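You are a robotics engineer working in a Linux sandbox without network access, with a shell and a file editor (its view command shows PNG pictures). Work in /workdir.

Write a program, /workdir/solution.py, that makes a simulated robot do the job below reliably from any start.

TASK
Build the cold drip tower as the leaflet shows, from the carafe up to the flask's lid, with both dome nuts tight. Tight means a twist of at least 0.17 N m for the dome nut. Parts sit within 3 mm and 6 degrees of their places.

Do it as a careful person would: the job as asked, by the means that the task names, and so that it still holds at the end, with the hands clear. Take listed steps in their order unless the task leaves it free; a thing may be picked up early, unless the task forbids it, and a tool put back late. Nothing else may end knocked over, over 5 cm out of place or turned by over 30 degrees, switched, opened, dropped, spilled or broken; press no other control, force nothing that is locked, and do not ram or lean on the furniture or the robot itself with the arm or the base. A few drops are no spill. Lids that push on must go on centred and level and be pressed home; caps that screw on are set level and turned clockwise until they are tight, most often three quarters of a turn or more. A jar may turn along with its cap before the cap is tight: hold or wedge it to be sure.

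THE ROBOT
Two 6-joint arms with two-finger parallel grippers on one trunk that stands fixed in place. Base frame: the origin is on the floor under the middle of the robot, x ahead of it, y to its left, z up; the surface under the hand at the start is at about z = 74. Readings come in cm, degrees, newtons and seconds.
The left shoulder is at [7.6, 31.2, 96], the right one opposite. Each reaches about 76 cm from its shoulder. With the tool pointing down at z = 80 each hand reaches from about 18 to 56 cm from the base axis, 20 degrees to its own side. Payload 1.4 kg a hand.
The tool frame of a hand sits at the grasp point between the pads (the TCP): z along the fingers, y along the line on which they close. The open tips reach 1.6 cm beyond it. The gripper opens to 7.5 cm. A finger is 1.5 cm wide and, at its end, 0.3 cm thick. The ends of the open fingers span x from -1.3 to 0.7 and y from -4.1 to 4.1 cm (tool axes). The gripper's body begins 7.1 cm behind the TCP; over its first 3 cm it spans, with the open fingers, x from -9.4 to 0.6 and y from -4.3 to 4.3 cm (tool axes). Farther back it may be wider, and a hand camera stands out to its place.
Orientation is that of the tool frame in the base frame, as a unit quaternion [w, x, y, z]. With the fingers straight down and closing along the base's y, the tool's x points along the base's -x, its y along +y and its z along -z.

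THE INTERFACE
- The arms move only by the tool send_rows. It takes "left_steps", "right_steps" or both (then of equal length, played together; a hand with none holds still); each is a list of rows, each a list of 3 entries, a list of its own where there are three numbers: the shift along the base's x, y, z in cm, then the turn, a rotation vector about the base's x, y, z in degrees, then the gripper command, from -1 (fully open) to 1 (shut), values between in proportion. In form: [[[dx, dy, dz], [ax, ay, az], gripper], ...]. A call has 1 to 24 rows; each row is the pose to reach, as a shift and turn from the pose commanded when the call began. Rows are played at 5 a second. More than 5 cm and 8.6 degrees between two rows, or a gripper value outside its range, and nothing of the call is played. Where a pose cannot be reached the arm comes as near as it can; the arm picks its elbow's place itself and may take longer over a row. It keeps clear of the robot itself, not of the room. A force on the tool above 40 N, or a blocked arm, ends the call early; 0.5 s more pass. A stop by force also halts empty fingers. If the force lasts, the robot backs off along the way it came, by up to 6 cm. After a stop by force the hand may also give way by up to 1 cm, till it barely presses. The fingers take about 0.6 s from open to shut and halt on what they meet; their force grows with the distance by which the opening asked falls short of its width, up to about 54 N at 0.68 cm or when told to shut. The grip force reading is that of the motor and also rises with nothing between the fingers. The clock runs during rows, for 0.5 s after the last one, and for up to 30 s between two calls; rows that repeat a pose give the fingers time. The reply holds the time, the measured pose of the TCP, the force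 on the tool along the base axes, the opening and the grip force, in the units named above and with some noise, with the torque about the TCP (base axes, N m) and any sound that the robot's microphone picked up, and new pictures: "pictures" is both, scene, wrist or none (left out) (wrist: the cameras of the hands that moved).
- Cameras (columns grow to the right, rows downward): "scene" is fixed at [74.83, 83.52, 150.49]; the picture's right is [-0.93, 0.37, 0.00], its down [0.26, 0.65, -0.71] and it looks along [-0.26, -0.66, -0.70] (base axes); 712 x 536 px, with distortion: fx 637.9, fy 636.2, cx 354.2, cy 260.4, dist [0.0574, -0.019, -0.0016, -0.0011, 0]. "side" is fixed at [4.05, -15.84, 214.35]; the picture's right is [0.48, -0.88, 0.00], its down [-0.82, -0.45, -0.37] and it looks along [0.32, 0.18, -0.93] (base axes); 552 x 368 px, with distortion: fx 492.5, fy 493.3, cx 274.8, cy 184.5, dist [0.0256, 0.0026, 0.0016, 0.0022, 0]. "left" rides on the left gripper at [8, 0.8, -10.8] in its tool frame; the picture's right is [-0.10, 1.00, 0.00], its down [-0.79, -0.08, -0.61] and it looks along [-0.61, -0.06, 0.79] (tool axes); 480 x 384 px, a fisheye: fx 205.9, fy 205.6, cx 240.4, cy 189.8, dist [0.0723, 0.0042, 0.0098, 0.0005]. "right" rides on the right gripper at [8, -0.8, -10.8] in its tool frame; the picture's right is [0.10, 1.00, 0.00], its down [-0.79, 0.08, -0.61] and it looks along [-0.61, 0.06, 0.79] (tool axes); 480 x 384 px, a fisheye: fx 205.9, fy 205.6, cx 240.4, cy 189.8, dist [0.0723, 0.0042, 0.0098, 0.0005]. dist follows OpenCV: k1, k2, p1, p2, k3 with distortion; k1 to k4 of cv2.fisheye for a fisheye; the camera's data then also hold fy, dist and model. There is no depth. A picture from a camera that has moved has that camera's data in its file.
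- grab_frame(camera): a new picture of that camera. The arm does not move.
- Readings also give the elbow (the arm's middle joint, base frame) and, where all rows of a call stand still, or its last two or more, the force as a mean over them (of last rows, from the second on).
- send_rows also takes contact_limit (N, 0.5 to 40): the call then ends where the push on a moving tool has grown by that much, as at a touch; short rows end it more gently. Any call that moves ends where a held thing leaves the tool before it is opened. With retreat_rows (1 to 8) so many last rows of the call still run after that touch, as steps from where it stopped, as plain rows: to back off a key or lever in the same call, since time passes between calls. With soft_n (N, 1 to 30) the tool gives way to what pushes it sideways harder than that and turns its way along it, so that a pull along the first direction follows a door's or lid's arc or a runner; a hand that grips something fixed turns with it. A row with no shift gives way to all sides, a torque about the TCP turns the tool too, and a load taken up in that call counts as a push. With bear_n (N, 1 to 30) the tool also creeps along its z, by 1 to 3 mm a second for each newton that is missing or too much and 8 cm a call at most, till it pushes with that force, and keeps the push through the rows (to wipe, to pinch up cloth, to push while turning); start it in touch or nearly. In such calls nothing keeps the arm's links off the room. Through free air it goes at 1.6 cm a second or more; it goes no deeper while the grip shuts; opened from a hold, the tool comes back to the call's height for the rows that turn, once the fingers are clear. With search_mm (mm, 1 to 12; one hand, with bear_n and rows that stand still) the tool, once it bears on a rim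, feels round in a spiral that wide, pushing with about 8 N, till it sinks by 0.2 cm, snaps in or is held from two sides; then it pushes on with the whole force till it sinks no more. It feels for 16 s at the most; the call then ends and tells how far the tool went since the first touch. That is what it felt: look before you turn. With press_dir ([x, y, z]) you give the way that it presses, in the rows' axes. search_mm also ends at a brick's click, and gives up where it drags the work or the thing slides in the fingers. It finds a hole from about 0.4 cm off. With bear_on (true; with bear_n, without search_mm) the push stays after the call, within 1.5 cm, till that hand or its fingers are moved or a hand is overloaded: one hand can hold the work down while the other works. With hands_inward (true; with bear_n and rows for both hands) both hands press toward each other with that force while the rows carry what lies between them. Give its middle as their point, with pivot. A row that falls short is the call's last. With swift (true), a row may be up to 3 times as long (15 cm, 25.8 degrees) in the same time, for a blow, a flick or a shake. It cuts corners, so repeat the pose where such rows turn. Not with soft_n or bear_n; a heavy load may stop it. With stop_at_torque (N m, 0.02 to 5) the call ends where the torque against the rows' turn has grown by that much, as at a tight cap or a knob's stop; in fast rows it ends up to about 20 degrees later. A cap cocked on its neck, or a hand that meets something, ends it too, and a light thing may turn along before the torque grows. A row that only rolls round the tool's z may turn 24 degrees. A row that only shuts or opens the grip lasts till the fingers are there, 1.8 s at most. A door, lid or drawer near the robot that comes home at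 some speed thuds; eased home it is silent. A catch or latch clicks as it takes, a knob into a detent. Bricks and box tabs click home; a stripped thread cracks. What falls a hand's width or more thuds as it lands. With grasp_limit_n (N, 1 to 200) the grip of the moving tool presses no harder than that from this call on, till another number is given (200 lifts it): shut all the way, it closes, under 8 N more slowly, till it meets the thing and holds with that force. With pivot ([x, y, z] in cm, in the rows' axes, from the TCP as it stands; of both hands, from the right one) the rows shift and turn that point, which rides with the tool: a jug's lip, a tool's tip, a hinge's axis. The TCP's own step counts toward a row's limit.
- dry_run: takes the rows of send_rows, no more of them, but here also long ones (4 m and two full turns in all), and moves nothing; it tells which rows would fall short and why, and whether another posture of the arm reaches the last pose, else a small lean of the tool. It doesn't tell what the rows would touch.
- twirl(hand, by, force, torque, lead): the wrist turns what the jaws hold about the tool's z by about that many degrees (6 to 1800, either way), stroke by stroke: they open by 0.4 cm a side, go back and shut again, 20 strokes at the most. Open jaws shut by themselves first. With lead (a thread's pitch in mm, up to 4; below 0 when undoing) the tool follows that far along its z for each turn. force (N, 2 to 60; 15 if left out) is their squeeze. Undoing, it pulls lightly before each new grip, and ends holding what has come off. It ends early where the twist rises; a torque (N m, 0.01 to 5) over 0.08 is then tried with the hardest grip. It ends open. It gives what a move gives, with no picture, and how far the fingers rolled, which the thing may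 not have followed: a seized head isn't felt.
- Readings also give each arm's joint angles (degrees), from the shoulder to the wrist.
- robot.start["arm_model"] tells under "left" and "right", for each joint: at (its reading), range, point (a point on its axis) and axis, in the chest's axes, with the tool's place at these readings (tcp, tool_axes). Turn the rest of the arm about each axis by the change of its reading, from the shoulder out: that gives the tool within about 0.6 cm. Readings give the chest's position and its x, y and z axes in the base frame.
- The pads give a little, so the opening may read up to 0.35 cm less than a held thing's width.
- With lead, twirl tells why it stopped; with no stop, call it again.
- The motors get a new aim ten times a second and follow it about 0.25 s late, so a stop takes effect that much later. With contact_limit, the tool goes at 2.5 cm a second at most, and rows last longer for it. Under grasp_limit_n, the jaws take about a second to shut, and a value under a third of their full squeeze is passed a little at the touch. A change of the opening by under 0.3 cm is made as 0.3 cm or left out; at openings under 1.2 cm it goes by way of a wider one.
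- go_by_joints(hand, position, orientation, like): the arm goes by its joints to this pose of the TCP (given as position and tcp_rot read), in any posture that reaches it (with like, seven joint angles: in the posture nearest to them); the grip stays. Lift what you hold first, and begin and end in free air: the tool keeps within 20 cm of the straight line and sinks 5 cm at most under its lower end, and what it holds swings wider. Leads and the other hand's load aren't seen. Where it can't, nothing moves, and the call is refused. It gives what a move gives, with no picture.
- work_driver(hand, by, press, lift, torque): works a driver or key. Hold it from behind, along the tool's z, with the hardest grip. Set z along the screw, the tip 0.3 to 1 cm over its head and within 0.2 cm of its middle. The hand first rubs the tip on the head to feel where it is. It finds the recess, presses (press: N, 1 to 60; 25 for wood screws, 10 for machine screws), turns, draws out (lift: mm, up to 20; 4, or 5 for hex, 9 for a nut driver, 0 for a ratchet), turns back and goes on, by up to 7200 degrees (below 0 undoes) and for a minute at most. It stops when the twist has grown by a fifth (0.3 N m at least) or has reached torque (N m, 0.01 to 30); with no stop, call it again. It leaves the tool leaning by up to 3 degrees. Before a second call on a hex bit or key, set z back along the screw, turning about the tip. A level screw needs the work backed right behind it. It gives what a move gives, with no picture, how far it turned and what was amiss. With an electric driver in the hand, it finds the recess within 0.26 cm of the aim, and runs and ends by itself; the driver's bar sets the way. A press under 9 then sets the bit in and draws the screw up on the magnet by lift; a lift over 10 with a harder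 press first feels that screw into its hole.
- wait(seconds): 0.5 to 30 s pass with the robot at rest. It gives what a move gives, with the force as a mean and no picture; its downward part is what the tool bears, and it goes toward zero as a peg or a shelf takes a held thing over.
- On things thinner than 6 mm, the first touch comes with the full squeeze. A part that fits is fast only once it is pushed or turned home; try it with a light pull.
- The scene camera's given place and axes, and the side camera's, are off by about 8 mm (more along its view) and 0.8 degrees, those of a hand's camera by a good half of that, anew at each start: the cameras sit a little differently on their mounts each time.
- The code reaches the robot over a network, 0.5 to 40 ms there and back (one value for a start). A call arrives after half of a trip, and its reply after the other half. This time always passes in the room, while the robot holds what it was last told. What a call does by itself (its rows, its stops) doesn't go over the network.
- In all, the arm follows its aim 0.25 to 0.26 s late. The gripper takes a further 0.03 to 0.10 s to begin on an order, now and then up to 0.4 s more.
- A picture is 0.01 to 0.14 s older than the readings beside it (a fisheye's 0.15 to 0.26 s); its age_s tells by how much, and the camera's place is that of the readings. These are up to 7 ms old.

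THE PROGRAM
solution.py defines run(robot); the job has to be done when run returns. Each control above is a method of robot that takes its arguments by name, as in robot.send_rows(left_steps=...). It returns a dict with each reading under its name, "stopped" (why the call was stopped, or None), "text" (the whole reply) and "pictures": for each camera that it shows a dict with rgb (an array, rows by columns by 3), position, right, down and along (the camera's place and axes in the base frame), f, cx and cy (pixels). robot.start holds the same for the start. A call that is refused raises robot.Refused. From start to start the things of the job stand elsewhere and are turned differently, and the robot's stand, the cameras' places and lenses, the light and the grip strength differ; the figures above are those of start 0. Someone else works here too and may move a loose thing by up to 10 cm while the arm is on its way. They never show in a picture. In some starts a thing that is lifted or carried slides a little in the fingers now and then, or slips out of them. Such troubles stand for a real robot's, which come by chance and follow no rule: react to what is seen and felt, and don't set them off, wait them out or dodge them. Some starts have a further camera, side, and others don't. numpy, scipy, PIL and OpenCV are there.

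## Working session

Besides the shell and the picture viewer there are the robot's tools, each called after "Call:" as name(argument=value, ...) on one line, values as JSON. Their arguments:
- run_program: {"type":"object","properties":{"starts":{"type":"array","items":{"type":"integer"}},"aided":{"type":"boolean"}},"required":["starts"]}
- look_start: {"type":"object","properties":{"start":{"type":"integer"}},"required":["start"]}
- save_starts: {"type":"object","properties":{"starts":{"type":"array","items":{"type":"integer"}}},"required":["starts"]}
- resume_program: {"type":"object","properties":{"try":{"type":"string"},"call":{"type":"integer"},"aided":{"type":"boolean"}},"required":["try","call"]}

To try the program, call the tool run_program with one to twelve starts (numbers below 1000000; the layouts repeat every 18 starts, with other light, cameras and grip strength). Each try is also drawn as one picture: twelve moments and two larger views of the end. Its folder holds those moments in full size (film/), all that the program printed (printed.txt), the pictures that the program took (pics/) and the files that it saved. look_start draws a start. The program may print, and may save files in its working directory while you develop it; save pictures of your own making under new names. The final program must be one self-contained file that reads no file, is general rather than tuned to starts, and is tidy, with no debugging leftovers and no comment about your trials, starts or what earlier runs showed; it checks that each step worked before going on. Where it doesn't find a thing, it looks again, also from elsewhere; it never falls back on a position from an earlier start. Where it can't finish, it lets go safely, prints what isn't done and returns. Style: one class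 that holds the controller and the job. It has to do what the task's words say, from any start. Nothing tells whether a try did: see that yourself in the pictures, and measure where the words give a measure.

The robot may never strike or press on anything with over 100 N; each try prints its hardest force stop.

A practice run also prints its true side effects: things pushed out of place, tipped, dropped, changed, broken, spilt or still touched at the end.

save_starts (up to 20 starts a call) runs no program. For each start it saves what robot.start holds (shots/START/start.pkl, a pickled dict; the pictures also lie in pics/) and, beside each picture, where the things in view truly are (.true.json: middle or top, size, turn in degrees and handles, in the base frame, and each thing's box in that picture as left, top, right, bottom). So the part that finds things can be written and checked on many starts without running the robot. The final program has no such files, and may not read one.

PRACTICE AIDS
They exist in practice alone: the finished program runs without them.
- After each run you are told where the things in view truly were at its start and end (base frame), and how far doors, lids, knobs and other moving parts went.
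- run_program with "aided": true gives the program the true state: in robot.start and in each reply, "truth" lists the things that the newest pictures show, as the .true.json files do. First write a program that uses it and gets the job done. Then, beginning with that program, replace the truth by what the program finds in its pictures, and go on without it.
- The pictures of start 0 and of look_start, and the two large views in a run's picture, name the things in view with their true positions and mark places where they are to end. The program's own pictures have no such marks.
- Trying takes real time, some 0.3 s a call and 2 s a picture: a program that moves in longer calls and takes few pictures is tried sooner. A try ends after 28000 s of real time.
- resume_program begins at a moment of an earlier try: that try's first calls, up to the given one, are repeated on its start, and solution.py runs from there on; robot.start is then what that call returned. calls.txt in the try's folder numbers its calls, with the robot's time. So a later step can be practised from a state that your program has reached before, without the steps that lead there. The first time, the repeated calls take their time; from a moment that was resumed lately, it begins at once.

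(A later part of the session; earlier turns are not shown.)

```bash
cd /workdir; sed -n 860,1320p dev/job.py
```

```text
            self.glide(thing.holder, [raised(self.tool(thing.holder), step.entry + 2 + depth)], 1.5)

    def line_up(self, side, thing, step):
        """Comes down on the mouth of the seat in short legs, each of which makes up for what the cameras show."""
        self.draw_out(thing, step)
        self.check_grip(side, thing, step)
        self.glide(side, [self.above(thing, step, step.entry + height) for height in (2.2, 1.5)], 2.2)
        self.inspect(side, thing, step.support)
        for height in (0.7, 0.5, 0.4, 0.35):
            self.check_grip(side, thing, step)
            self.approach(side, self.above(thing, step, step.entry + height))
            self.inspect(side, thing, step.support)
            miss = twist_between(thing.T, self.above(thing, step, step.entry + height) @ thing.grip)
            if norm(miss[:2]) < 0.1 and norm(miss[3:]) < 1.5 and height - miss[2] < 0.9:
                break

    def sink(self, side, thing, step, lead):
        """Lets a thing down into its seat, and once within it toward the tower's axis. False if it sticks on the way."""
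        height, stalls = self.height(thing, step), 0
        while stalls < 3:
            if stalls:
                self.wiggle(side, self.above(thing, step, height), lead, 1.5 + 1.5 * stalls, 0.1 + 0.15 * stalls)
            else:
                entered = height < step.entry - 0.3
                goal = max(height - 4 if entered else step.entry - 0.7, step.short - 0.7, -0.3)
                self.approach(side, shifted(self.above(thing, step, goal), entered * self.toward_axis(step)), lead, 0.5)
            self.loosen(thing, spread_of(0.08, 0.1, 1.5))
            self.inspect(side, thing, step.support)
            before, height = height, self.height(thing, step)
            if height < step.short + 0.15 or stalls and height < step.short + np.clip(0.4 * (step.entry - step.short), 0.25, 0.6):
                return True
            stalls = 0 if before - height > 0.3 else stalls + 1
        return False

    def press(self, side, T, force, lead):
        """Bears down at a true pose with this force, or with what the joints' range allows, and eases off again."""
        ramp = [twisted(leaning_on(side, self.aim(side, T), -newtons * UP), lead * [1, 1, 0, 1, 1, 1])
                for newtons in np.linspace(0, force, 2 + int(force / 2))]
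        ramp = list(itertools.takewhile(lambda A: posture(side, A) and posture(side, A).margin > 1, ramp))
        self.play({side: steps_through([self.command[side]] + ramp + ramp[-1:] * 3 + ramp[::-2], 2.0, 4)})

    def press_home(self, side, seal, step):
        """Presses the seal home with the fingertips: first across its middle, then on the side that stays high."""
        force = 13.0
        for _ in range(8):
            before, slope = self.height(seal, step), (step.support.T[:3, 2] - seal.T[:3, 2]) * [1, 1, 0]
            lean = np.degrees(norm(slope))
            if before < 0.2 and lean < 3.5:
                return
            offset, gap = (1.7 * unit(slope), 0.0) if lean > 4 or lean > 2 and before < 0.6 else (np.zeros(3), 3.0)
            point = apply(seal.T, seal.shape.height * UP + offset @ seal.T[:3, :3])
            comfort, T = pressing_pose(side, point, gap, force, self.obstacles(None, seal))
            if comfort < 0:
                break
            self.watch(side, [T, raised(T, 3), leaning_on(side, T, -force * UP)], point, seal.shape.radius)
            self.travel(side, raised(T, 1.5), gap)
            self.inspect(side, seal, step.support)
            self.settle(side, raised(T, 0.5), 0.12, 0.3)
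            lead = self.lag(side)
            self.press(side, raised(T, -before / 2), force, lead)
            self.approach(side, raised(T, 2.0), lead)
            seal.T = twisted(seal.T, self.misfit(seal, place_of(step)) / 2)
            self.loosen(seal, spread_of(0.1, 0.1 + before / 2, 5))
            self.inspect(side, seal, step.support)
            force = min(force + (2 if before - self.height(seal, step) > 0.5 else 5), HARDEST_PRESS)
        raise RuntimeError('the seal does not go home')

    def swing_round(self, side, nut, step, tilt, azimuth, push, **options):
        """Swings the hand round a nut to this azimuth, bearing down with this force, once the fingers have opened or shut."""
        for _ in range(2):
            begin = azimuth_of(self.tool(side)), 180 - lean_of(self.tool(side))
            goals = swing_poses(side, raised(place_of(step), self.height(nut, step)), begin, (azimuth, tilt))
            rows = [reachable(side, twisted(self.aim(side, raised(T, SAG)), give(side, T, -push * UP)), self.spare) for T in goals]
            cut = self.play({side: [self.command[side]] + rows + rows[-1:]}, swift=True, **options)
            if push and self.gap(side) < nut.how.width - 0.7:
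                raise RuntimeError('the fingers have slid off the nut')
            if not cut or 'force' in cut or 'blocked' in cut:
                break
        if cut:
            raise RuntimeError(cut)

    def centre_on(self, side, nut, step, stroke):
        """Sets the open fingers round a nut for a stroke; after a large correction it looks once more."""
        for _ in range(3):
            if self.look(side, step.support, nut).seen[1] is False:
                nut.doubted = True
                raise RuntimeError('the nut has come off its rod')
            goal = turning_pose(raised(place_of(step), self.height(nut, step)), stroke.first, stroke.tilt)
            miss = norm(goal[:3, 3] - self.tool(side)[:3, 3])
            self.settle(side, goal, 0.2, 0.2)
            if miss < 0.6:
                return

    def screw(self, side, nut, step):
        """Turns a nut down stroke by stroke, until it has twice taken more than the twist that is asked for, and lets it go.

        On a tight nut the fingers slip from ridge to ridge of the knurl, so the twist is read at uneven stops."""
        scene, place = self.obstacles(None, nut), place_of(step)
        stroke = widest_stroke(side, place, scene)
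        self.make_way(side, [turning_pose(place, a, stroke.tilt) for a in np.linspace(stroke.first, stroke.last, 7)])
        begin, tilt = azimuth_of(self.tool(side)), 180 - lean_of(self.tool(side))
        end, twists, idle = min([begin] + free_swing(side, place, tilt, np.arange(begin, stroke.last, -5), scene)), [], []
        self.hand_over(nut, None)
        try:
            for _ in range(5400 // max(stroke.span, 60)):
                begin, low = azimuth_of(self.tool(side)), self.height(nut, step) < 0.25
                self.fingers[side] = 1.0
                for azimuth in [*np.arange(begin - self.random.uniform(12, 38), end + 8 if low else begin, -38), end]:
                    self.swing_round(side, nut, step, tilt, azimuth, 1.5, grasp_limit_n=200 if low else nut.how.squeeze)
                    (twists if low else idle).append(self.reply[side + '_torque'][2])
                    if sorted([0, 0] + twists)[-2] - np.median(idle or [0.05]) > NUT_TORQUE + 0.05:
                        return
                self.fingers[side], tilt, end = 1 - 2 * nut.how.opened / OPEN, stroke.tilt, stroke.last
                self.swing_round(side, nut, step, tilt, stroke.first, 0)
                self.loosen(nut, spread_of(0.03, 0.06, 0.5))
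                self.centre_on(side, nut, step, stroke)
            raise RuntimeError('the nut does not get tight')
        finally:
            self.fingers[side] = 1 - 2 * nut.how.released / OPEN
            self.swing_round(side, nut, step, tilt, np.clip(azimuth_of(self.tool(side)), *np.percentile([stroke.first, end], [30, 70])), 0)

    def open_fingers(self, side, gap):
        for _ in range(3):
            if abs(self.gap(side) - gap) > 0.4:
                self.set_fingers(side, gap)

    def let_go(self, side, thing):
        self.hand_over(thing, None)
        self.open_fingers(side, thing.how.released)
        self.glide(side, leaving(thing, thing.how, self.tool(side)), 2.0)

    def check_seat(self, side, thing, step):
        """Looks at a thing that has been let go, to see that it is over its place."""
        thing.T = twisted(thing.T, self.misfit(thing, raised(place_of(step), step.short * (thing.name == 'seal'))) / 2)
        window = spread_for(thing, 0.12, 0.15 + abs(self.height(thing, step)) / 2, 1.5, 1)
        self.loosen(thing, window)
        seen = [self.sight(self.look(camera, step.support, without=thing), thing, window) for camera in (side, OTHER[side])]
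        miss = self.misfit(thing, place_of(step))
        thing.doubted = True not in seen and not within(thing, step.support)
        if thing.doubted or norm(miss[:2]) > step.slack or norm(miss[3:]) > step.skew:
            raise RuntimeError(f'the {thing.name} does not sit in its place')

    def in_seat(self, step):
        """The part that stands in the seat of this step, if one does."""
        for thing in self.things:
            miss = self.misfit(thing, place_of(step))
            unfinished = step.short + 0.4 if thing.name in ('nut', 'seal') else step.leeway
            if thing.name == step.name and not thing.holder and norm(miss[:2]) < step.slack and -unfinished <= miss[2] < 0.6:
                return thing if norm(miss[3:]) < step.skew else None
        return None

    def add_part(self, step):
        """Does one step of the leaflet, or what is left of it."""
        thing = self.in_seat(step)
        if thing is None:
            thing = self.fetch(step)
            side = thing.holder
            self.seat(side, thing, step)
        else:
            side = min(sides_for(step, self.obstacles(None, thing)), key=lambda side: norm(self.tool(side)[:3, 3] - thing.T[:3, 3]))
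        if thing.name == 'nut':
            if not thing.holder:
                self.reach_nut(side, thing, step)
            self.screw(side, thing, step)
        if thing.holder or thing.name == 'nut':
            self.let_go(side, thing)
            self.check_seat(side, thing, step)
        if thing.name == 'seal':
            self.press_home(side, thing, step)
        if self.height(thing, step) > step.leeway:
            thing.doubted = True
            raise RuntimeError(f'the {thing.name} is not down in its place')
        self.tower.append(thing)

    def reach_nut(self, side, nut, step):
        """Brings the open fingers round a nut that sits on its rod."""
        stroke = widest_stroke(side, place_of(step), self.obstacles(None, nut))
        T = turning_pose(nut.T, stroke.first, stroke.tilt)
        nut.how = HANDLING['nut']
        self.make_way(side, [T, raised(T, 4)])
        self.travel(side, raised(T, 3.5), nut.how.opened)
        self.centre_on(side, nut, step, stroke)

    # ------------------------------------------------------------ setting things right

    def find_again(self, thing):
        """Looks for a thing that may have moved or turned over: where it was, then round there, then all over the table."""
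        spot, side = middle_of(thing), nearer_side(thing.T[:3, 3])
        high = thing.T[2, 3] > TABLE + 6
        window = spread_for(thing, 0.8, 0.8, 10, 5) if high or thing.name == 'shelf' else spread_for(thing, 0.6, 0.3, 6)
        for side, swerve in ((side, 0), (OTHER[side], 0), (side, 35))[:3 if high else 1]:
            self.loosen(thing, window)
            view = self.survey_from(side, spot, swerve, TOWER_VIEW if high else CLOSE_UP, thing)
            seen = view and self.sight(view, thing, window) and thing.share > SURE_SHARE
            if seen:
                break
        self.forget(thing)
        if seen and thing.name in TUMBLES and not high:
            options = self.candidates(view, thing.name, middle_of(thing), 2.5, True)
            seen = not options or options[0].quality < FIND_QUALITY or options[0].thing.T[:3, 2] @ thing.T[:3, 2] > 0.85
            seen = seen and not overlap(thing, self.tower[0])
        if seen:
            self.things.append(thing)
            thing.doubted = False
        else:
            self.refuted.append(thing)
            self.search(spot, view)

    def fit_tower(self, view, T, window):
        """Lays the outline of the tower's frame on a picture, beginning with the base at T."""
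        others = [thing for thing in self.blockers(None) if not among(thing, self.tower)]

        def outline_at(T):
            built = tower_at(T, len(self.tower))
            return joined([carried(inverse(T) @ thing.T, seen_outline(view, thing, others + [t for t in built if t is not thing], 4.5))
                           for thing in built if thing.name in ('base', 'shelf', 'spacer')])

        return fit(view, T, window + self.camera_doubt(view, T[:3, 3]), outline_at)

    def find_tower(self):
        """Finds the base anew, with all that is built on it."""
        base = self.tower[0]
        for swerve, side in itertools.product((0, 30, -30), SIDES):
            view = self.survey_from(side, base.T[:3, 3], swerve, varied(OVERVIEW, height=32))
            if view is None:
                continue
            known, self.things = self.things, [thing for thing in self.things if not among(thing, self.tower)]
            starts, self.things = [option.thing.T for option in self.candidates(view, 'base', base.T[:3, 3], 15, False)[:3]], known
            starts = [twisted(base.T, self.misfit(base, T)) for T in starts]
            starts += [shifted(base.T, [x, y, 0]) for x, y in itertools.product((0, -3, 3), repeat=2)] * (len(self.tower) > 1)
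            fits = [self.fit_tower(view, T, spread_of(1.2, 0.1, 0.3, 9)) for T in starts]
            best = max(filter(None, fits), key=lambda fit: fit.share * fit.tint, default=None)
            best = best and self.fit_tower(view, best.T, spread_of(0.3, 0.1, 0.3, 2))
            if best and best.share > SURE_SHARE:
                site = pose(yaw(heading(best.T[:3, 0])), [*best.T[:2, 3], TABLE])
                for thing, part in zip(self.tower, tower_at(site, len(self.tower))):
                    thing.T, thing.doubted = part.T, False
                    self.loosen(thing, spread_for(thing, 0.1, 0.1, 1, 1) * (thing is not base))
                self.loosen_tower(0.5, 1.5)
                self.sight(view, base)
                return
        raise RuntimeError('cannot find the base')

    def lose(self, side, thing):
        """Frees a thing that has slid or fallen out of the fingers, and expects it right below them."""
        self.hand_over(thing, None)
        self.set_fingers(side, thing.how.opened)
        step = next_step(self.tower)
        floor = place_of(step)[2, 3] if norm(self.misfit(thing, place_of(step))[:2]) < 1.5 else self.floor_under(thing.name, thing.T[:3, 3])
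        thing.T[2, 3], thing.doubted = min(floor, thing.T[2, 3]), True

    def recover(self):
        """Lets go of what is not properly held, and finds again what has left its known place."""
        for side in SIDES:
            thing = self.held(side)
            if thing and not self.holding(side):
                self.lose(side, thing)
            elif thing and thing.doubted:
                self.loosen(thing, SLIP)
                thing.doubted = not self.look(side, thing).seen[0]
        if self.tower[0].doubted:
            self.find_tower()
        self.search(self.tower[0].T[:3, 3])
        for _ in range(10):
            doubted = [thing for thing in self.things if thing.doubted and not thing.holder and not among(thing, self.tower)]
            if doubted:
                self.find_again(doubted[0])

    def persist(self, task, *arguments):
        """Does a task; after each trouble it takes stock and goes at it again."""
        for _ in range(7):
            try:
                self.recover()
                return task(*arguments)
            except (RuntimeError, self.robot.Refused) as trouble:
                print('Setback:', trouble)
                last = trouble
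        raise RuntimeError(last)

    # ------------------------------------------------------------ bringing the base within reach

    def move_base(self):
        """Slides the base by its rods to where the hands can reach all of the tower. False if it is best left where it stands."""
        base = self.tower[0]
        choice = choose_site(base, [thing for thing in self.things if thing is not base], self.trays, self.scene)
        if choice is None:
            return False
        site, holds = choice
        self.make_way('left', [backed(rod_pose('left', base.T, holds['left']), distance) for distance in (0, 5)])
        for side in SIDES:
            self.travel(side, backed(rod_pose(side, base.T, holds[side]), 4), ROD_OPENING)
        for distance, side in itertools.product((1.0, 0.0), SIDES):
            if self.look(side, base).seen[0] is False:
                base.doubted = True
                raise RuntimeError('the base is not where it was')
            self.settle(side, backed(rod_pose(side, base.T, holds[side]), distance), 0.2, 0.5)
        try:
            self.set_both_fingers(0, grasp_limit_n=200)
            if not all(0.3 < self.gap(side) < 1.9 for side in SIDES):
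                raise RuntimeError('the fingers missed the rods')
            self.slide(base, site, holds)
        finally:
            base.doubted = True
            self.set_both_fingers(ROD_OPENING)
            self.drive({side: eased_steps([T, raised(backed(T, 4), 1)], 2.0) for side, T in self.command.items()})
        return True

    def set_both_fingers(self, gap, **options):
        self.fingers = dict.fromkeys(SIDES, 1 - 2 * gap / OPEN)
        self.drive({side: [self.command[side]] * 3 for side in SIDES}, **options)

    def slide(self, base, site, holds):
        """Takes much of the base's weight with both hands, slides it to the site, and lets it down without strain."""
        leads = {side: self.lag(side) for side in SIDES}

        def move(stages):
            cut = self.play({side: [twisted(lifting(side, self.aim(side, rod_pose(side, T, holds[side])), share * self.lift), leads[side])
                                    for T, share in stages + stages[-1:]] for side in SIDES})
            rods = [np.array([T[:3, 3] * [1, 1, 0] for T in poses])
                    for poses in zip(*((rod_pose(side, base.T, holds[side]), self.tool(side)) for side in SIDES))]
            (middle, span), (new_middle, new_span) = ((pair.mean(0), pair[0] - pair[1]) for pair in rods)
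            base.T = shifted(about(middle, swing(span, new_span)) @ base.T, new_middle - middle)
            if cut:
                self.lift *= 0.85
                raise RuntimeError(cut)

        move([(base.T, share) for share in (0.25, 0.5, 0.75, 1)])
        move([(T, 1) for T in steps_between(base.T, site, 0.6, 2.5)])
        move([(T, 1) for T in steps_between(site, twisted(site, np.clip(twist_between(base.T, site), -SLIDE_LEAD, SLIDE_LEAD)), 0.5, 2)])
        move([(base.T, share) for share in (1, 0.7, 0.4, 0)])

    # ------------------------------------------------------------ the whole job

    def calibrate(self, view):
        self.cast[view.side] = table_chroma(view)
        view.tone[..., 1:] -= self.cast[view.side]
        self.mount[view.side] = fit_mount(view, self.mount[view.side], self.gap(view.side))
        view.eye = self.tool(view.side) @ self.mount[view.side]

    def survey(self):
        """Finds the base and the trays from above the rods, then the parts on each tray."""
        self.drive({side: eased_steps([T, pose(tool_axes(0, 25), [*T[:2, 3], 106])], 4.0) for side, T in self.command.items()})
        for count, (x, y, azimuth, tilt) in enumerate(LOOKOUTS):
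            goals = {side: pose(tool_axes(azimuth * sign, tilt), [x, 5 + y * sign, 106]) for side, sign in OUTWARD.items()}
            self.drive({side: eased_steps([self.command[side], T], 4.0) + [T] for side, T in goals.items()})
            for side in SIDES:
                view = self.view(side)
                if count == 0:
                    self.calibrate(view)
                for thing in self.things:
                    self.sight(view, thing)
                if self.missing(['base']):
                    self.find(view, ['base'], np.array([50, 6]), 26)
                if not any(tray.T[1, 3] * OUTWARD[side] > 0 for tray in self.trays):
                    self.find(view, ['tray'], np.array([48, 5 + 30 * OUTWARD[side]]), 24, TRAY_QUALITY)
            if self.things and len(self.trays) == 2:
                break
        else:
            raise RuntimeError('cannot find the base and the two trays')
        self.tower = self.things[:1]
        self.trays.sort(key=lambda tray: -tray.T[1, 3])
        self.arrange([])
        for swerve, (k, side) in itertools.product((0, 25), enumerate(SIDES)):
            view = self.survey_from(side, self.trays[k].T[:3, 3], swerve * OUTWARD[side])
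            if view and not swerve:
                self.find_tray(view, k)
            if view:
                self.take_stock(view, self.trays[k].T[:3, 3] + [3, 0, 0], 22, LAID_OUT[side])
                self.sight(view, self.trays[k])
        self.search(self.trays[1].T[:3, 3] + [12, 0, 0])
        self.holders = [(thing.name, thing.T) for thing in self.things if thing.name in HOLDERS and not fallen(thing)]
        self.arrange(self.things)

    def find_tray(self, view, k):
        """Finds a tray anew from above. The shelves hide the right one's far rim, so the spacers on its pegs tell its pose best."""
        centre = self.trays[k].T[:3, 3]
        options = self.candidates(view, 'spacer', centre, 22, False) if k else []
        spacers = [option.thing for option in options if option.quality > FIND_QUALITY]
        self.loosen(self.trays[k], spread_of(1, 0, 0, 2))
        if not self.arrange(spacers):
            self.find(view, ['tray'], centre, 13, TRAY_QUALITY)
            if len(self.trays) > 2:
                self.trays[k] = self.trays.pop()
            self.arrange([])

    def arrange(self, things):
        """Works out where the leaflet, the wall and the ridges are. True if two spacers among these things show the right tray's pose."""
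        feet = [thing.T[:3, 3] * [1, 1, 0] for thing in things if thing.name == 'spacer']
        pairs = [(a, b) for a, b in itertools.permutations(feet, 2) if abs(norm(b - a) - PEG_SPAN) < 0.8 and abs(heading(b - a) - 90) < 15]
        for a, b in pairs[:1]:
            self.trays[1].T = pose(yaw(heading(b - a)), (a + b) / 2 + TABLE * UP) @ pose(None, [0, PEG_ROW, 0])
        self.room, self.ridges = room_round(self.trays[1]), ridges_of(self.trays, self.holders)
        return bool(pairs)

    def review(self):
        """Looks the finished tower over with each hand, and tells what is amiss."""
        middle = middle_of(self.tower[2])
        seen = [self.look(side, *self.tower).seen for side in SIDES if self.survey_from(side, middle, -25 * OUTWARD[side], SIDE_VIEW)]
        faults = [f'the {thing.name} has left its place' for thing, *results in zip(self.tower, *seen)
                  if False in results and True not in results]
        return faults + ['a part was heard to break'] * ('crash' in self.sounds)

    def free_hand(self, side):
        thing = self.held(side)
        if thing and not self.holding(side):
            self.lose(side, thing)
        elif thing:
            self.draw_out(thing, next_step(self.tower))
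            self.put_down(thing)

    def withdraw(self):
        """Stands down whatever is still held, and takes both hands well away from the tower."""
        for task, side in itertools.product((self.free_hand, lambda side: self.rest(side, self.obstacles(side))), SIDES):
            try:
                task(side)
            except (RuntimeError, self.robot.Refused) as trouble:
                print(f'Withdrawing the {side} hand:', trouble)

    def build(self):
        try:
            self.survey()
            for _ in range(3 * (len(self.tower) == 1)):
                if not self.persist(self.move_base):
                    break
            while len(self.tower) <= len(LEAFLET):
                self.persist(self.add_part, next_step(self.tower))
            faults = self.review()
            print('All steps are done, but ' + ' and '.join(faults) + '.' if faults else 'The tower is built.')
        except (RuntimeError, self.robot.Refused) as trouble:
            print(f'Stopped: {trouble}. Not done:', ', '.join(name for name, *_ in LEAFLET[max(len(self.tower) - 1, 0):]))
        self.withdraw()
```

```bash
cd /workdir; grep -n "def free_swing" -A42 dev/plan.py; grep -n "def ease" -A22 dev/plan.py; grep -n "def posture" -B3 -A45 dev/arm.py; cat dev/tq.py; cat lg.sh
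```

```text
517:def free_swing(side, place, tilt, azimuths, scene):
518-    """Those of these azimuths, from the first on, through which the hand can swing round a nut."""
519-    def free(azimuth):
520-        return ease(side, [(raised(turning_pose(place, azimuth, tilt), h), HANDLING['nut'].opened) for h in (0.3, 0.9)], scene) > 1.3
521-
522-    return list(itertools.takewhile(free, azimuths))
523-
524-
525-def widest_stroke(side, place, scene):
526-    """The tilt at which the hand can swing farthest round a nut, and the azimuths at which that swing begins and ends."""
527-    bearing, strokes = heading(place[:3, 3] - SHOULDERS[side]), [Record(tilt=36, first=0, last=0, span=0)]
528-    for tilt, bias in itertools.product((36, 44, 52, 28), (0, 30, -30)):
529-        ends = [free_swing(side, place, tilt, bearing + np.arange(bias, sign * 71, sign * 5), scene) for sign in (1, -1)]
530-        strokes += [Record(tilt=tilt, first=ends[0][-1], last=ends[1][-1], span=int(ends[0][-1] - ends[1][-1]))] if ends[0] else []
531-    return max(strokes, key=lambda stroke: stroke.span)
532-
533-
534-def pressing_pose(side, point, gap, force, scene):
535-    """The best pose of the tool in which its fingertips can bear down on a point with this force, and its comfort."""
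536-    def comfort(T):
537-        free = ease(side, [(T, gap), (raised(T, 2.5), gap)], scene)
538-        joints = free > 0 and posture(side, leaning_on(side, T, -force * UP))
539-        return min(free, joints.margin / (2 * MARGIN_NEEDED), 1.5) if joints else -9.0
540-
541-    bearing = heading(point - SHOULDERS[side])
542-    T = max((fingertips_at(point, bearing + swerve, tilt) for tilt in range(24, 56, 5) for swerve in (0, 15, -15)), key=comfort)
543-    return comfort(T), T
544-
545-
546-def sides_for(step, scene):
547-    """The hands that can finish a step once they have the part."""
548-    if step.name != 'nut':
549-        return SIDES
550-    spans = {side: widest_stroke(side, place_of(step), scene).span for side in SIDES}
551-    return [side for side in SIDES if spans[side] >= 0.75 * max(spans.values())]
552-
553-
554-# ---------------------------------------------------------------- where the tower is built
555-
556-
557-def site_comfort(site, parts, scene_of, to_beat=-9.0):
558-    """How comfortable the worst step of the leaflet is with the base at this site."""
559-    tower, worst = [body('base', site)], 1.5
87:def ease(side, stations, scene):
88-    """How comfortable the worst of these (pose, finger gap) pairs is: 1 will just do, 3 is plenty."""
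89-    worst = 3.0
90-    for T, gap in stations:
91-        gaps, margin = clearances(side, T, gap, scene)
92-        worst = min(worst, (gaps / ROOM_NEEDED).min(), margin / MARGIN_NEEDED)
93-        if worst < 0:
94-            break
95-    return worst
96-
97-
98-def hands_apart(*hands):
99-    """The same for two hands, each a (side, pose, finger gap), that come close to each other."""
100-    worst = 3.0
101-    for (side, T, gap), (other, B, width) in (hands, hands[::-1]):
102-        points = apply(inverse(T) @ B, hand_shape(other, round(width, 1)).balls[:, :3])
103-        gaps = depth_in(hand_shape(side, round(gap, 1)).planes, points).min(1)
104-        worst = min(worst, (gaps / ROOM_NEEDED[:-2]).min() / 2)
105-    return worst
106-
107-
108-def pose_distance(A, B):
109-    return norm(A[:3, 3] - B[:3, 3]) + 8 * norm(A[:3, :3] - B[:3, :3])
--
176:def eased_steps(poses, strides):
177-    """Rows along a path that slow down at its ends and corners."""
178-    rows = []
179-    for A, B, stride in zip(poses, poses[1:], np.broadcast_to(strides, len(poses) - 1)):
180-        twist = twist_between(A, B)
181-        count = max(1, int(np.ceil(1.5 * max(norm(twist[:3]) / stride, norm(twist[3:]) / 8))))
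182-        rows += [twisted(A, twist * share) for share in easing(count)]
183-    return rows
184-
185-
186-# ---------------------------------------------------------------- how each part is handled
187-
188-
189-def handling(width, heights, tilts, squeeze, entry, rise=1.0, slack=1.4, short=0.0, press=0.0, along=0.1):
190-    """The fingertips reach down to one of these heights on a part, where it is so wide, and lean by one of the tilts.
191-
192-    The part first touches its seat when it is entry above it. The fingers bring it to within short, press it, open by
193-    slack and rise. With a slack below zero they hold it from within."""
194-    return Record(width=width, heights=heights, tilts=tilts, squeeze=squeeze, entry=entry, rise=rise, short=short, press=press,
195-                  along=along, depth=None, inside=slack < 0, released=min(OPEN, width + slack),
196-                  opened=min(OPEN, width + (2.2 if slack > 0 else slack)))
197-
198-
16-    return min(SIDES, key=lambda side: norm(point - SHOULDERS[side]))
17-
18-
19:def posture(side, T):
20-    """The joint angles, axes and places that put the tool at T, or None out of reach.
21-
22-    The margin is in degrees to the nearest joint limit; a centimetre of spare reach counts as three."""
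23-    wrist = T[:3, 3] - T[:3, :3] @ WRIST_TO_TCP
24-    offset = wrist - SHOULDERS[side]
25-    sweep = heading(offset)
26-    ahead, across = toward(sweep), toward(sweep + 90)
27-    z = T[:3, 2]
28-    pitch = np.arctan2(z @ ahead, z[2]) % (2 * np.pi)
29-    link = np.sin(pitch) * ahead + np.cos(pitch) * UP
30-    hinge = np.cos(pitch) * ahead - np.sin(pitch) * UP
31-    span = offset - SHOULDER_OFFSET * ahead - WRIST_LINK * link
32-    cosine = (span @ span - UPPER_ARM ** 2 - FOREARM ** 2) / (2 * UPPER_ARM * FOREARM)
33-    if abs(cosine) > 1:
34-        return None
35-    bend = np.arccos(cosine)
36-    lift = np.arctan2(span @ ahead, span[2]) - np.arctan2(FOREARM * np.sin(bend), UPPER_ARM + FOREARM * cosine)
37-    shoulder = SHOULDERS[side] + SHOULDER_OFFSET * ahead
38-    elbow = shoulder + UPPER_ARM * (np.sin(lift) * ahead + np.cos(lift) * UP)
39-    lift, bend, pitch = np.degrees([lift, bend + np.radians(ELBOW_BEND), pitch])
40-    angles = np.array([sweep, lift, bend, pitch - lift - bend, np.degrees(np.arcsin(z @ across)),
41-                       heading([hinge @ T[:3, 0], -hinge @ T[:3, 1]])])
42-    return Record(angles=angles, axes=np.array([UP, across, across, across, -hinge, z]),
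43-                  places=np.array([SHOULDERS[side], shoulder, elbow, shoulder + span, wrist, wrist]),
44-                  margin=min((angles - JOINT_LIMITS[:, 0]).min(), (JOINT_LIMITS[:, 1] - angles).min(),
45-                             3 * (UPPER_ARM + FOREARM - norm(span))))
46-
47-
48-def reachable(side, T, spare):
49-    """The pose T, or the nearest one with the tool leaned or drawn in that leaves the joints so many degrees to spare."""
50-    offset = T[:3, 3] - SHOULDERS[side]
51-    across = np.r_[0, 0, 0, toward(heading(offset) + 90)]
52-    for amount, way in itertools.product(np.arange(0, 12, 0.5), (across, -across, np.r_[-unit(offset) / 4, 0, 0, 0])):
53-        joints = posture(side, twisted(T, amount * way))
54-        if joints and joints.margin > spare:
55-            return twisted(T, amount * way)
56-    return T
57-
58-
59-def joint_rates(side, T):
60-    """The tool's twist per degree of each joint."""
61-    joints = posture(side, T)
62-    if joints is None:
63-        return joint_rates(side, shifted(T, 0.02 * (SHOULDERS[side] - T[:3, 3])))
64-    return np.hstack([np.radians(np.cross(joints.axes, T[:3, 3] - joints.places)), joints.axes]).T
import sys,re,glob
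for d in sorted(sum([glob.glob(f'/workdir/runs/{a}*/log.txt') for a in sys.argv[1:]],[])):
    cur=[];side=''
    for l in open(d):
        m=re.search(r'pick nut (\w+)',l)
        if m: side=m.group(1)[0]
        m=re.search(r'stroke az (-?\d+) tq \[(.*?)\] F \[(.*?)\] gap (\S+) grip (\S+) h (\S+) (.*)',l)
        if m:
            y=m.group(7).strip('()\n').split(', ')
            cur.append((float(m.group(2).split(',')[2]),float(m.group(5)),y[-1],float(m.group(6)),float(m.group(4))))
        elif cur and ('s] tight' in l or 'TROUBLE' in l):
            idle=[c[0] for c in cur if c[1]<30]; hard=[c for c in cur if c[1]>=30]
            import numpy as np
            # strokes from the last one in which the yaw changed by over 20
            k=len(hard)-1
            while k>0 and (hard[k][2]==hard[-1][2] or hard[k][2]!='None' and hard[-1][2]!='None' and abs(float(hard[k][2])-float(hard[-1][2]))<4): k-=1
            print(d.split('/')[3][4:],side,'OK ' if 'tight' in l and 'TROUBLE' not in l else 'BAD','idle %.2f'%np.median(idle or [0]),'grip %.0f'%(hard[-1][1] if hard else 0),'n',len(hard),'h %.2f'%cur[-1][3],'gap',cur[-1][4],'| free max %.2f'%max([c[0] for c in hard[:max(k-4,0)]] or [0]),'|',' '.join('%.0f'%(100*c[0]) for c in hard[max(k-4,0):][:26]),'|',' '.join('%.0f'%(100*c[0]) for c in hard[-4:]))
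            cur=[]
#!/bin/bash
# lg.sh run [from-pattern] : short log
f=$(ls -d /workdir/runs/${1}*/ | head -1)log.txt
[ -d /workdir/runs/$1 ] && f=/workdir/runs/$1/log.txt
grep -v -e "${X:- look }" -e '^  File' -e '^    ' -e 'joints allow' -e 'head pan' -e 'stops so far' -e 'REPLY stopped' $f | sed -n "/${2:-.}/,\$p" | sed 's/  */ /g; s/\[ /[/g' | cut -c1-${W:-190}
```

```bash
cd /workdir; ls runs/064_start220/ | head -30; head -c 1500 runs/064_start220/printed.txt; echo; sed -n 462,480p runs/064_start220/calls.txt | cut -c1-330
```

```text
calls.txt
f000.pkl
f001.pkl
f002.pkl
f003.pkl
f004.pkl
f005.pkl
f006.pkl
f007.pkl
f008.pkl
f009.pkl
f010.pkl
f011.pkl
f012.pkl
f013.pkl
f014.pkl
f015.pkl
f016.pkl
f017.pkl
f018.pkl
f019.pkl
f020.pkl
f021.pkl
f022.pkl
f023.pkl
f024.pkl
f025.pkl
f026.pkl
f027.pkl
f028.pkl
Setback: the fingers have slid off the nut
Setback: the fingers have slid off the nut
Setback: stopped in row 6 (left hand): the held thing left the tool; the commanded pose is now the measured one
Setback: cannot find: nut
Setback: cannot find: nut
Setback: cannot find: nut
Setback: cannot find: nut
Stopped: cannot find: nut. Not done: nut, nut, valve, seal, flask, lid
parts 9 wall 2416 cpu 409

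462 601.4 s send_rows
463 601.4 s grab_frame
464 602.6 s send_rows
465 603.5 s send_rows
466 604.4 s send_rows
467 604.5 s grab_frame
468 609.7 s send_rows
469 613.5 s send_rows
470 613.5 s grab_frame
471 619.4 s send_rows
472 621.9 s send_rows
473 624.7 s send_rows
474 629.2 s send_rows
475 629.2 s grab_frame
476 631.1 s send_rows
477 632.1 s send_rows
478 633.0 s send_rows
479 633.0 s grab_frame
480 639.8 s send_rows
```

```bash
cd /workdir; grep -n "pick nut" runs/064_start220/log.txt | head -3; n=$(grep -n "pick nut" runs/064_start220/log.txt | head -1 | cut -d: -f1); sed -n "$((n+12)),$((n+85))p" runs/064_start220/log.txt | sed 's/  */ /g' | cut -c1-230
```

```text
365:[418 538s] pick nut left az -77 tilt 36 worst 2.2 [ 28.36 -16.54  74.45]
425:[481 642s] pick nut left az -29 tilt 34 worst 2.9 [ 47.51   4.27 101.24]
[437 568s] f219 look r shel:0.91/0.9/164 shel:0.96/0.9/30 beak:0.99/0.8/20 spac:0.95/0.9/23 base:0.96/0.7/34 nut*:1.00/0.9/17 err[ 0.26 -0.63 -0.01] lean 0.8/2
[437 568s] miss [ 0.23 0.01 -2.39 0.04 -0.8 0. ] true [-0.31 0.07 2.42] 2 F [1.0, -1.2, 0.8] lag [0.19 0.03 0.3 ] gap 2.28
[439 570s] f220 look l shel:0.89/0.9/198 shel:0.75/0.9/54 spac:1.00/0.9/59 beak:0.93/0.8/61 base:0.81/0.7/23 nut*:0.90/0.6/59 err[ 0.22 -0.62 -0.01] lean 0.8/2
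[440 570s] f221 look r shel:0.92/0.9/164 shel:0.96/0.9/30 beak:0.98/0.8/26 spac:0.87/0.9/23 base:0.87/0.6/28 nut*:1.00/0.9/15 err[ 0.2 -0.59 0. ] lean 0.8/2
[440 570s] miss [-0.01 -0.02 -1.6 -0.13 -0.8 0. ] true [-0.01 0.07 1.62] 2 F [1.4, -0.6, 0.3] lag [0.12 0.01 0.6 ] gap 2.28
[442 572s] f222 look l shel:0.87/0.9/197 shel:0.76/0.9/52 spac:1.00/0.9/63 beak:0.95/0.8/59 base:0.92/0.9/12 nut*:0.85/0.5/60 err[ 0.27 -0.74 0.03] lean 0.6/1
[443 572s] f223 look r shel:0.89/0.9/164 shel:0.95/0.9/30 beak:0.99/0.8/28 spac:0.96/0.9/23 base:0.94/0.7/20 nut*:0.82/0.9/17 err[ 0.21 -0.68 0.07] lean 1.1/1
[443 572s] miss [-0.15 -0.02 -1.16 0.83 0.68 -0. ] true [0.09 0.17 1.12] 1 F [1.6, -1.2, 2.3] lag [ 0.11 0.09 -0.04] gap 2.28
[445 573s] f224 look l shel:0.87/0.9/199 shel:0.79/0.9/55 spac:1.00/0.9/63 beak:0.96/0.8/63 base:0.81/0.8/13 nut*:0.88/0.6/59 err[ 0.26 -0.69 0.03] lean 0.7/1
[446 573s] f225 look r shel:0.93/0.9/162 shel:0.96/0.9/30 beak:0.99/0.8/28 spac:1.00/0.9/23 base:0.95/0.8/19 nut*:0.94/0.9/17 err[ 0.19 -0.62 0.06] lean 0.7/1
[446 573s] miss [-0.01 0.02 -0.96 0.47 -0.46 0. ] true [-0.01 0.07 0.92] 1 F [0.6, -0.4, 0.6] lag [ 0.11 -0. 0.12] gap 2.28
[446 573s] wiggle (3.0, 0.25)
[448 577s] f226 look l shel:0.88/0.9/199 shel:0.79/0.9/55 spac:0.98/0.9/63 beak:0.96/0.8/63 base:0.67/0.7/15 nut*:0.90/0.6/59 err[ 0.2 -0.7 0.04] lean 1.3/0
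[449 577s] f227 look r shel:0.94/0.9/161 shel:0.98/0.8/29 beak:0.99/0.8/27 spac:1.00/0.9/23 base:0.94/0.8/18 nut*:0.93/0.8/17 err[ 0.16 -0.65 0.07] lean 1.1/0
[449 577s] miss [ 0.04 0.03 -0.77 -0.22 -1.12 0. ] true [-0.01 0.07 0.72] 0 F [0.0, 0.0, 0.6] lag [-0.51 0.49 -0.74] gap 2.28
[452 584s] stroke az -96 tq [-0.05, 0.01, 0.04] F [-8.4, 2.2, -5.2] gap 2.28 grip 16.3 h 0.87 (102.3, 130.0)
[454 587s] f228 look l shel:0.83/0.9/187 shel:0.88/0.5/21 beak:-? dish:-? base:-? nut:0.94/0.9/68 err[ 0.18 -0.59 0.05] lean 1.1/0
[457 590s] f229 look l shel:0.82/0.9/196 shel:0.98/0.5/26 beak:-? dish:-? base:-? nut:0.99/1.0/68 err[ 0.21 -0.56 0.02] lean 1.3/0
[461 598s] stroke az -102 tq [-0.34, -0.95, -0.09] F [-13.2, 3.2, -0.3] gap 2.35 grip 16.6 h 0.72 (102.3, 70.0)
[463 601s] f230 look l shel:0.84/0.9/187 shel:0.73/0.4/24 beak:-? dish:0.75/1.0/12 base:-? nut:1.00/0.9/72 err[ 0.05 -0.64 0. ] lean 1.7/0
[467 604s] f231 look l shel:0.83/0.9/190 shel:0.79/0.4/23 beak:-? dish:-? base:-? nut:0.97/1.0/72 err[ 0.07 -0.62 0. ] lean 1.9/0
[468 610s] stroke az -102 tq [-0.43, -1.03, -0.09] F [-18.9, 4.0, -1.6] gap 2.37 grip 18.0 h 0.70 (102.3, -52.0)
[470 614s] f232 look l shel:0.28/0.7/187! shel:0.20/0.6/22? beak:-? dish:-? base:-? nut:0.70/0.9/70 err[-0.57 -0.75 0.2 ] lean 6.5/0
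[470 614s] TRUTH elsewhere base [39.4, 5.0, 87.8] tilt 0 yaw 3.0
[470 614s] TRUTH elsewhere carafe [39.5, 5.0, 79.9] tilt 0 yaw -170.0
[470 614s] TRUTH elsewhere collar [39.5, 5.0, 84.4] tilt 0 yaw -158.0
[470 614s] TRUTH elsewhere shelf [39.4, 5.0, 99.8] tilt 0 yaw -177.0
[470 614s] TRUTH elsewhere shelf [39.4, 5.0, 88.1] tilt 0 yaw 3.0
[470 614s] TRUTH elsewhere spacer [31.6, 4.6, 93.9] tilt 0 yaw -14.0
[470 614s] TRUTH elsewhere beaker [39.4, 5.1, 91.1] tilt 0 yaw -138.0
[470 614s] TRUTH elsewhere filter [39.4, 5.3, 91.4] tilt 0 yaw -161.0
[470 614s] TRUTH elsewhere dish [39.3, 5.1, 94.9] tilt 0 yaw 157.0
[471 619s] CUT stopped in row 15 (left hand): the held thing left the tool; the commanded pose is now the measured one
[472 622s] TROUBLE RuntimeError('the fingers have slid off the nut') swing_round:2374 < swing_round:2795 < screw:2407 < screw:2820 < add_part:2462 < add_part:2843 < noted:2804
[472 622s] == saved t1
[475 629s] f233 look l shel:0.23/0.8/170! dish:-? spac:-? filt:-? base:-? nut:0.95/1.0/60 err[ 0.02 -0.46 0.29] lean 4.6/0
[475 629s] TRUTH elsewhere base [39.6, 4.7, 87.8] tilt 0 yaw 0.0
[475 629s] TRUTH elsewhere carafe [39.7, 4.6, 79.9] tilt 0 yaw -173.0
[475 629s] TRUTH elsewhere collar [39.8, 4.6, 84.4] tilt 0 yaw -161.0
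[475 629s] TRUTH elsewhere shelf [39.7, 4.7, 99.8] tilt 0 yaw 180.0
[475 629s] TRUTH elsewhere shelf [39.6, 4.7, 88.1] tilt 0 yaw 0.0
[475 629s] TRUTH elsewhere spacer [31.9, 4.7, 93.9] tilt 0 yaw -17.0
[475 629s] TRUTH elsewhere beaker [39.6, 4.8, 91.1] tilt 0 yaw -141.0
[475 629s] TRUTH elsewhere filter [39.6, 4.9, 91.4] tilt 0 yaw -165.0
[475 629s] TRUTH elsewhere dish [39.6, 4.7, 94.9] tilt 0 yaw 154.0
[479 633s] f234 look l shel:0.28/0.8/199! shel:0.37/0.7/20? beak:-? dish:-? base:0.26/0.1/18? nut:0.95/1.0/60 err[ 0.17 -0.3 0.23] lean 3.3/0
[481 642s] TROUBLE RuntimeError('the fingers have slid off the nut') swing_round:2374 < swing_round:2795 < screw:2407 < screw:2820 < add_part:2462 < add_part:2843 < noted:2804
[481 642s] == saved t2
[481 642s] pick nut left az -29 tilt 34 worst 2.9 [ 47.51 4.27 101.24]
[484 646s] f235 look l shel:0.14/0.5/174! shel:0.21/0.9/23? base:0.23/0.0/18? spac:0.53/0.7/31? nut:0.94/0.9/73 err[ 0.24 -0.39 0.17] lean 2.6/0
[488 650s] f236 look l shel:0.19/0.5/184! shel:0.29/0.9/35! base:0.23/0.1/40! spac:0.33/0.4/56! nut:0.99/0.9/70 err[ 0.34 -0.35 0.14] lean 1.9/0
[493 658s] CUT stopped in row 6 (left hand): the held thing left the tool; the commanded pose is now the measured one
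[493 658s] TROUBLE RuntimeError('stopped in row 6 (left hand): the held thing left the tool; the commanded pose is now the measured one') drive:1881 < follow:1886 < glide:1890 < pick:2075 < pick:2792 < fetch:2188 < add_part:2454 <
[493 658s] == saved t3
[493 658s] LOST nut [ 47.17 3.34 105.11] gap 0.0
[494 659s] FIND TOWER
[496 662s] f237 look l shel:0.25/0.6/119! shel:0.24/0.4/87! base:0.22/0.5/103! spac:0.11/0.0/40! 
[496 662s] TRUTH elsewhere base [39.7, 4.7, 87.8] tilt 0 yaw 0.0
[496 662s] TRUTH elsewhere carafe [39.7, 4.7, 79.9] tilt 0 yaw -173.0
[496 662s] TRUTH elsewhere collar [39.8, 4.7, 84.4] tilt 0 yaw -161.0
[496 662s] TRUTH elsewhere shelf [39.6, 4.8, 88.1] tilt 0 yaw 0.0
[496 662s] TRUTH elsewhere spacer [31.9, 4.8, 93.9] tilt 0 yaw -17.0
[496 662s] TRUTH elsewhere filter [39.6, 5.0, 91.4] tilt 0 yaw -164.0
[496 662s] TRUTH elsewhere dish [39.6, 4.8, 94.9] tilt 0 yaw 154.0
[496 662s] TRUTH elsewhere nut [47.5, 4.7, 102.2] tilt 0 yaw 17.0
[496 662s] err[ 0.26 -0.54 0. ] lean 0.0/0
[496 662s] FIND AGAIN nut [47.17 3.34 76.14]
[498 665s] f238 look l shel:0.86/0.9/142 shel:0.71/0.8/87 base:0.74/0.8/124 spac:0.98/1.0/55 
[498 665s] f239 find l ['nut'] 
[500 668s] f239 look l shel:0.86/0.9/176 shel:0.79/0.8/88 base:0.69/0.7/115 spac:0.93/1.0/45 
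[500 668s] f240 find l ['nut'] 
[502 673s] f240 look l shel:0.89/0.8/57 shel:0.91/0.8/61 base:0.81/0.7/113 flas:0.89/0.7/75 
[502 673s] f241 find l ['nut'] 
[504 678s] f241 look r shel:0.82/0.7/111 shel:0.82/0.7/76 base:0.84/0.8/142 spac:1.00/0.9/44 
```

```bash
cd /workdir; cat dev/debug.py | sed -n 1,200p | cut -c1-220
```

```text
# dev wrapper: logs, saves frames and states; uses truth where a detector is missing
import sys,os,pickle,time,traceback,json
sys.path.insert(0,'/workdir/dev')
from job import *
import dv,world
np.set_printoptions(precision=2,suppress=True,linewidth=200)
class Counting:
    def __init__(s,robot,n=0): s.r=robot; s.n=n; s.start=robot.start; s.Refused=robot.Refused; s.last=None
    def __getattr__(s,k):
        def f(**kw):
            s.n+=1; s.last=getattr(s.r,k)(**kw); return s.last
        return f
KNOWN={'time','arm_model','stopped','text','pictures','truth','chest position','chest axes'}
class Dev(TowerBuilder):
    sounds=''; nframe=0; truth=None; lift=1.0; spare=1.0
    def say(s,*a): print(f'[{s.robot.n} {s.reply["time"]:.0f}s]',*a,file=open('log.txt','a'))
    def view(s,side):
        v=super().view(side); r=s.robot.last; s.truth=r.get('truth'); s.lastpic=r['pictures'][side]; s.lastview=v; return v
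    def dump(s,tag):
        v=s.lastview; pic=dict(s.lastpic)
        rec=dict(cam=v.side,tag=tag,pic=pic,truth=s.truth,read={k:x for k,x in s.reply.items() if k not in('pictures','text','truth')},eye=s.tool(v.side)@s.mount[v.side],mount=s.mount[v.side],cast=s.cast[v.side],
                 things=[(t.name,t.T.copy(),t.holder) for t in s.things+s.trays],tools={h:s.tool(h) for h in SIDES},call=s.robot.n)
        pickle.dump(rec,open(f'f{s.nframe:03d}.pkl','wb')); s.nframe+=1
    def true_of(s,t):
        c=[x for x in s.truth or [] if dv.NAMES.get(x['name'])==t.name]
        m=apply(t.T,[0,0,t.shape.height/2])
        return min(c,key=lambda x:norm(m-x['centre'])) if c else None
    def off(s,t):
        x=s.true_of(t)
        if x is None: return ''
        return f'err{apply(t.T,[0,0,t.shape.height/2])-x["centre"]} lean {lean_of(t.T):.1f}/{x["tilt"]}'
    def sight(s,view,thing,window=None,**k):
        G=TowerBuilder.sight.__globals__
        keep=G['fit_thing']; out=[]
        G['fit_thing']=lambda *a:(out.append(keep(*a)),out[-1])[1]
        try: r=super().sight(view,thing,window,**k)
        finally: G['fit_thing']=keep
        s.shares.append(f'{thing.name[:4]}{"*"*bool(thing.holder)}:'+('-' if not out or out[0] is None else f'{out[0].share:.2f}/{out[0].tint:.1f}/{out[0].count:.0f}')+{True:'',False:'!',None:'?'}[r])
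        return r
    shares=[]
    def look(s,side,*things,**k):
        s.shares=[]; r=super().look(side,*things,**k)
        s.say(f'  f{s.nframe} look',side[0],' '.join(s.shares),s.off(things[-1]) if things else ''); s.dump('look'); r.dumped=1; s.moved(); return r
    def moved(s):
        known=vars(s).setdefault('seen_at',[])
        for x in s.truth or []:
            n=dv.NAMES.get(x['name']); c=[t for t in s.things if t.name==n]
            if c and not any(t.holder for t in c) and min(norm(apply(t.T,[0,0,t.shape.height/2])-x['centre']) for t in c)>2 and (n,x['centre']) not in known:
                known.append((n,x['centre'])); s.say('TRUTH elsewhere',n,x['centre'],'tilt',x['tilt'],'yaw',x['yaw'])
    def check_seat(s,side,thing,step):
        s.step=step
        try: return super().check_seat(side,thing,step)
        finally: s.say('  check',s.shares[-1],s.off(thing)); s.dump('check'); s.report(side,thing,step.support)
    def inspect(s,side,thing,*support):
        try: super().inspect(side,thing,*support)
        finally: support and s.report(side,thing,*support)
    def report(s,side,thing,support):
        a,b=s.true_of(thing),s.true_of(support)
        s.say('   miss',s.misfit(thing,place_of(s.step)),'true',None if not(a and b) else (np.array(a['centre'])-[0,0,a['size'][2]/2]-np.array(b['centre'])+[0,0,b['size'][2]/2]-s.step.support.T[:3,:3]@s.step.offset),a an
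    def seat(s,side,thing,step): s.say('seat',thing.name); return super().seat(side,thing,step)
    def stand(s,thing,step): s.say('STAND',thing.name,step.support.T[:3,3],step.leans[1]); return super().stand(thing,step)
    def pick(s,plan):
        thing=plan.thing; T=thing.T@plan.grasp; s.say('pick',thing.name,plan.side,'az %.0f tilt %.0f worst %.1f'%(azimuth_of(T),180-lean_of(T),plan.worst),thing.T[:3,3]); super().pick(plan)
        s.say(' gap',s.gap(plan.side),'grip moved',twist_between(inverse(plan.grasp),thing.grip))
    def swing_round(s,side,nut,step,tilt,az,push,**o):
        super().swing_round(side,nut,step,tilt,az,push,**o)
        if not push: return
        r=s.reply; x=s.true_of(nut)
        s.say('     stroke az %.0f'%azimuth_of(s.tool(side)),'tq',r[side+'_torque'],'F',r[side+'_contact_force'],'gap',s.gap(side),'grip',r[side+'_gripper_force'],'h %.2f'%s.height(nut,step),x and (x['centre'][2],x['yaw'
    def slide(s,base,site,holds):
        s.say('slide to',site[:3,3],'%.0f'%heading(site[:3,0]))
        try: super().slide(base,site,holds)
        finally: s.note_carry(holds)
    def noted(s,f,*a):
        try: return f(*a)
        except (RuntimeError,s.robot.Refused) as t: s.note(t); raise
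    def recover(s): s.noted(super().recover)
    def persist(s,task,*a): return super().persist(lambda *a:s.noted(task,*a),*a)
    def note_carry(s,holds):
        if s.aided: s.truth=s.robot.grab_frame(camera='scene').get('truth')
        x=s.true_of(s.tower[0]); s.say(' carry',s.tower[0].T[:3,3],'%.0f'%heading(s.tower[0].T[:3,0]),x and (x['centre'],x['yaw'],x['tilt'],x['foot_top_z'][0]),*[(twist_between(s.tool(h),rod_pose(h,s.tower[0].T,holds[h])
    def note(s,trouble):
        s.say('TROUBLE',repr(trouble),' < '.join(f'{f.name}:{f.lineno}' for f in traceback.extract_tb(trouble.__traceback__)[::-1]))
        s.ntrouble=getattr(s,'ntrouble',0)+1; s.save(f't{s.ntrouble}')
        s.patience-=1
        if s.patience<0: raise KeyError('out of patience')
    patience=12
    def press(s,side,T,force,lead): s.say('  press',force,'tilt %.0f'%(180-lean_of(T)),s.gap(side)); super().press(side,T,force,lead)
    def screw(s,*a):
        if s.skip_nuts: s.say('screw skipped'); a[2].offset[2]+=.65; return
        super().screw(*a); s.say('tight')
    skip_nuts=False
    def rake(s): s.say('RAKE'); r=super().rake(); s.say('raked',r); return r
    def put_down(s,t): s.say('PUT DOWN',t.name); super().put_down(t)
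    def relocate(s,view,L):
        a=s.tool(view.side); super().relocate(view,L); d=twist_between(a,s.tool(view.side))
        if d.any() and norm(d)>1e-6: s.say('  RELOCATE',view.side,d)
    def wiggle(s,*a): s.say('   wiggle',a[-2:]); super().wiggle(*a)
    def let_go(s,side,thing): s.say('let go'); super().let_go(side,thing)
    def find_again(s,thing): s.say('FIND AGAIN',thing.name,thing.T[:3,3]); super().find_again(thing)
    def lose(s,side,thing): s.say('LOST',thing.name,thing.T[:3,3],'gap',s.gap(side)); super().lose(side,thing)
    def find_tower(s): s.say('FIND TOWER'); super().find_tower(); s.say(s.off(s.tower[0]))
    def take(s,reply):
        super().take(reply)
        for k,v in reply.items():
            if k not in KNOWN and not k.startswith(('left_','right_','stops so','stopped in','head pan')) and 'joints allow' not in k: s.say('REPLY',k,v)
    def play(s,paths,**o):
        c=super().play(paths,**o)
        if c: s.say('CUT',c)
        return c
    def save(s,tag=None):
        st={k:v for k,v in vars(s).items() if k not in('robot','reply','lastview','lastpic')}; st['old_reply']={k:x for k,x in s.reply.items() if k not in('pictures','truth')}
        pickle.dump((s.robot.n,st),open(f'state_{tag or len(s.tower)-1}.pkl','wb')); s.say('== saved',tag or len(s.tower)-1)
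    def add_part(s,step): s.step=step; super().add_part(step); s.save()
    def move_base(s): r=super().move_base(); s.say('base moved',r,s.tower[0].T[:3,3]); s.save(); return r
    def survey(s):
        if not s.tower: super().survey(); s.save('survey')
    def pass_over(s,t,m):
        s.say('PASS',t.name,t.holder,m.place[:3,3],'lean %.0f'%lean_of(m.place)); g=inverse(m.grasp); super().pass_over(t,m); s.say(' passed gap',s.gap(t.holder),'grip moved',twist_between(g,t.grip))
    def find(s,view,names,*a,**k):
        n=len(s.P); s.shares=[]; super().find(view,names,*a,**k)
        s.say(f'  f{s.nframe} find',view.side[0],names,' '.join(s.shares),' | '.join(f'{t.name} '+(s.off(t) if t.name!='tray' else f'{t.T[:2,3]} {heading(t.T[:3,0]):.0f}') for t in s.things+s.trays if t.slot.start>=n))
        if getattr(view,'dumped',0)==0: s.dump('find'); view.dumped=1
def run(robot,resume=None,action=None):
    R=Counting(robot); b=Dev(R)
    if resume:
        R.n,st=pickle.load(open(resume,'rb')); vars(b).update(st)
        upgrade(b)
        for t in b.things+b.trays:
            t.shape=SHAPES[t.name]; t.doubted=getattr(t,'doubted',False); t.share=getattr(t,'share',0)
            if hasattr(t,'how'): t.how.depth=getattr(t.how,'depth',None); t.how=HANDLING[t.name] if t.how.tilts[:5]==HANDLING[t.name].tilts[:5] else SHELF_END if t.how.along<0 else t.how
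    t=time.time(); b.aided='truth' in robot.start
    try: (action or Dev.build)(b)
    except Exception as e: traceback.print_exc(file=open('log.txt','a')); print(repr(e),'at part',len(b.tower)); b.save('end')
    if b.aided:
        T=robot.grab_frame(camera='scene').get('truth'); json.dump(T,open('final.json','w'))
    print('parts',len(b.tower)-1,'wall',round(time.time()-t),'cpu',round(time.process_time()))
def offline(path):
    n,st=pickle.load(open(path,'rb')); b=Dev.__new__(Dev); vars(b).update(st); b.reply=st.get('old_reply'); b.robot=Record(n=n)
    for t in b.things+b.trays: t.shape=SHAPES[t.name]
    upgrade(b); return b
def upgrade(b):
    if not hasattr(b,'touched'): b.touched=set()
    for t in b.things:
        if not hasattr(t,'passes'): t.passes=0
    if not hasattr(b,'holders'):
        b.holders=[(n,T) for n,T in getattr(b,'vacated',[]) if n in HOLDERS]+[(t.name,t.T) for t in b.things if t.name in HOLDERS and not t.holder and t.T[2,3]<75]; b.refuted=[]; b.ridges=ridges_of(b.trays,b.holders)
```

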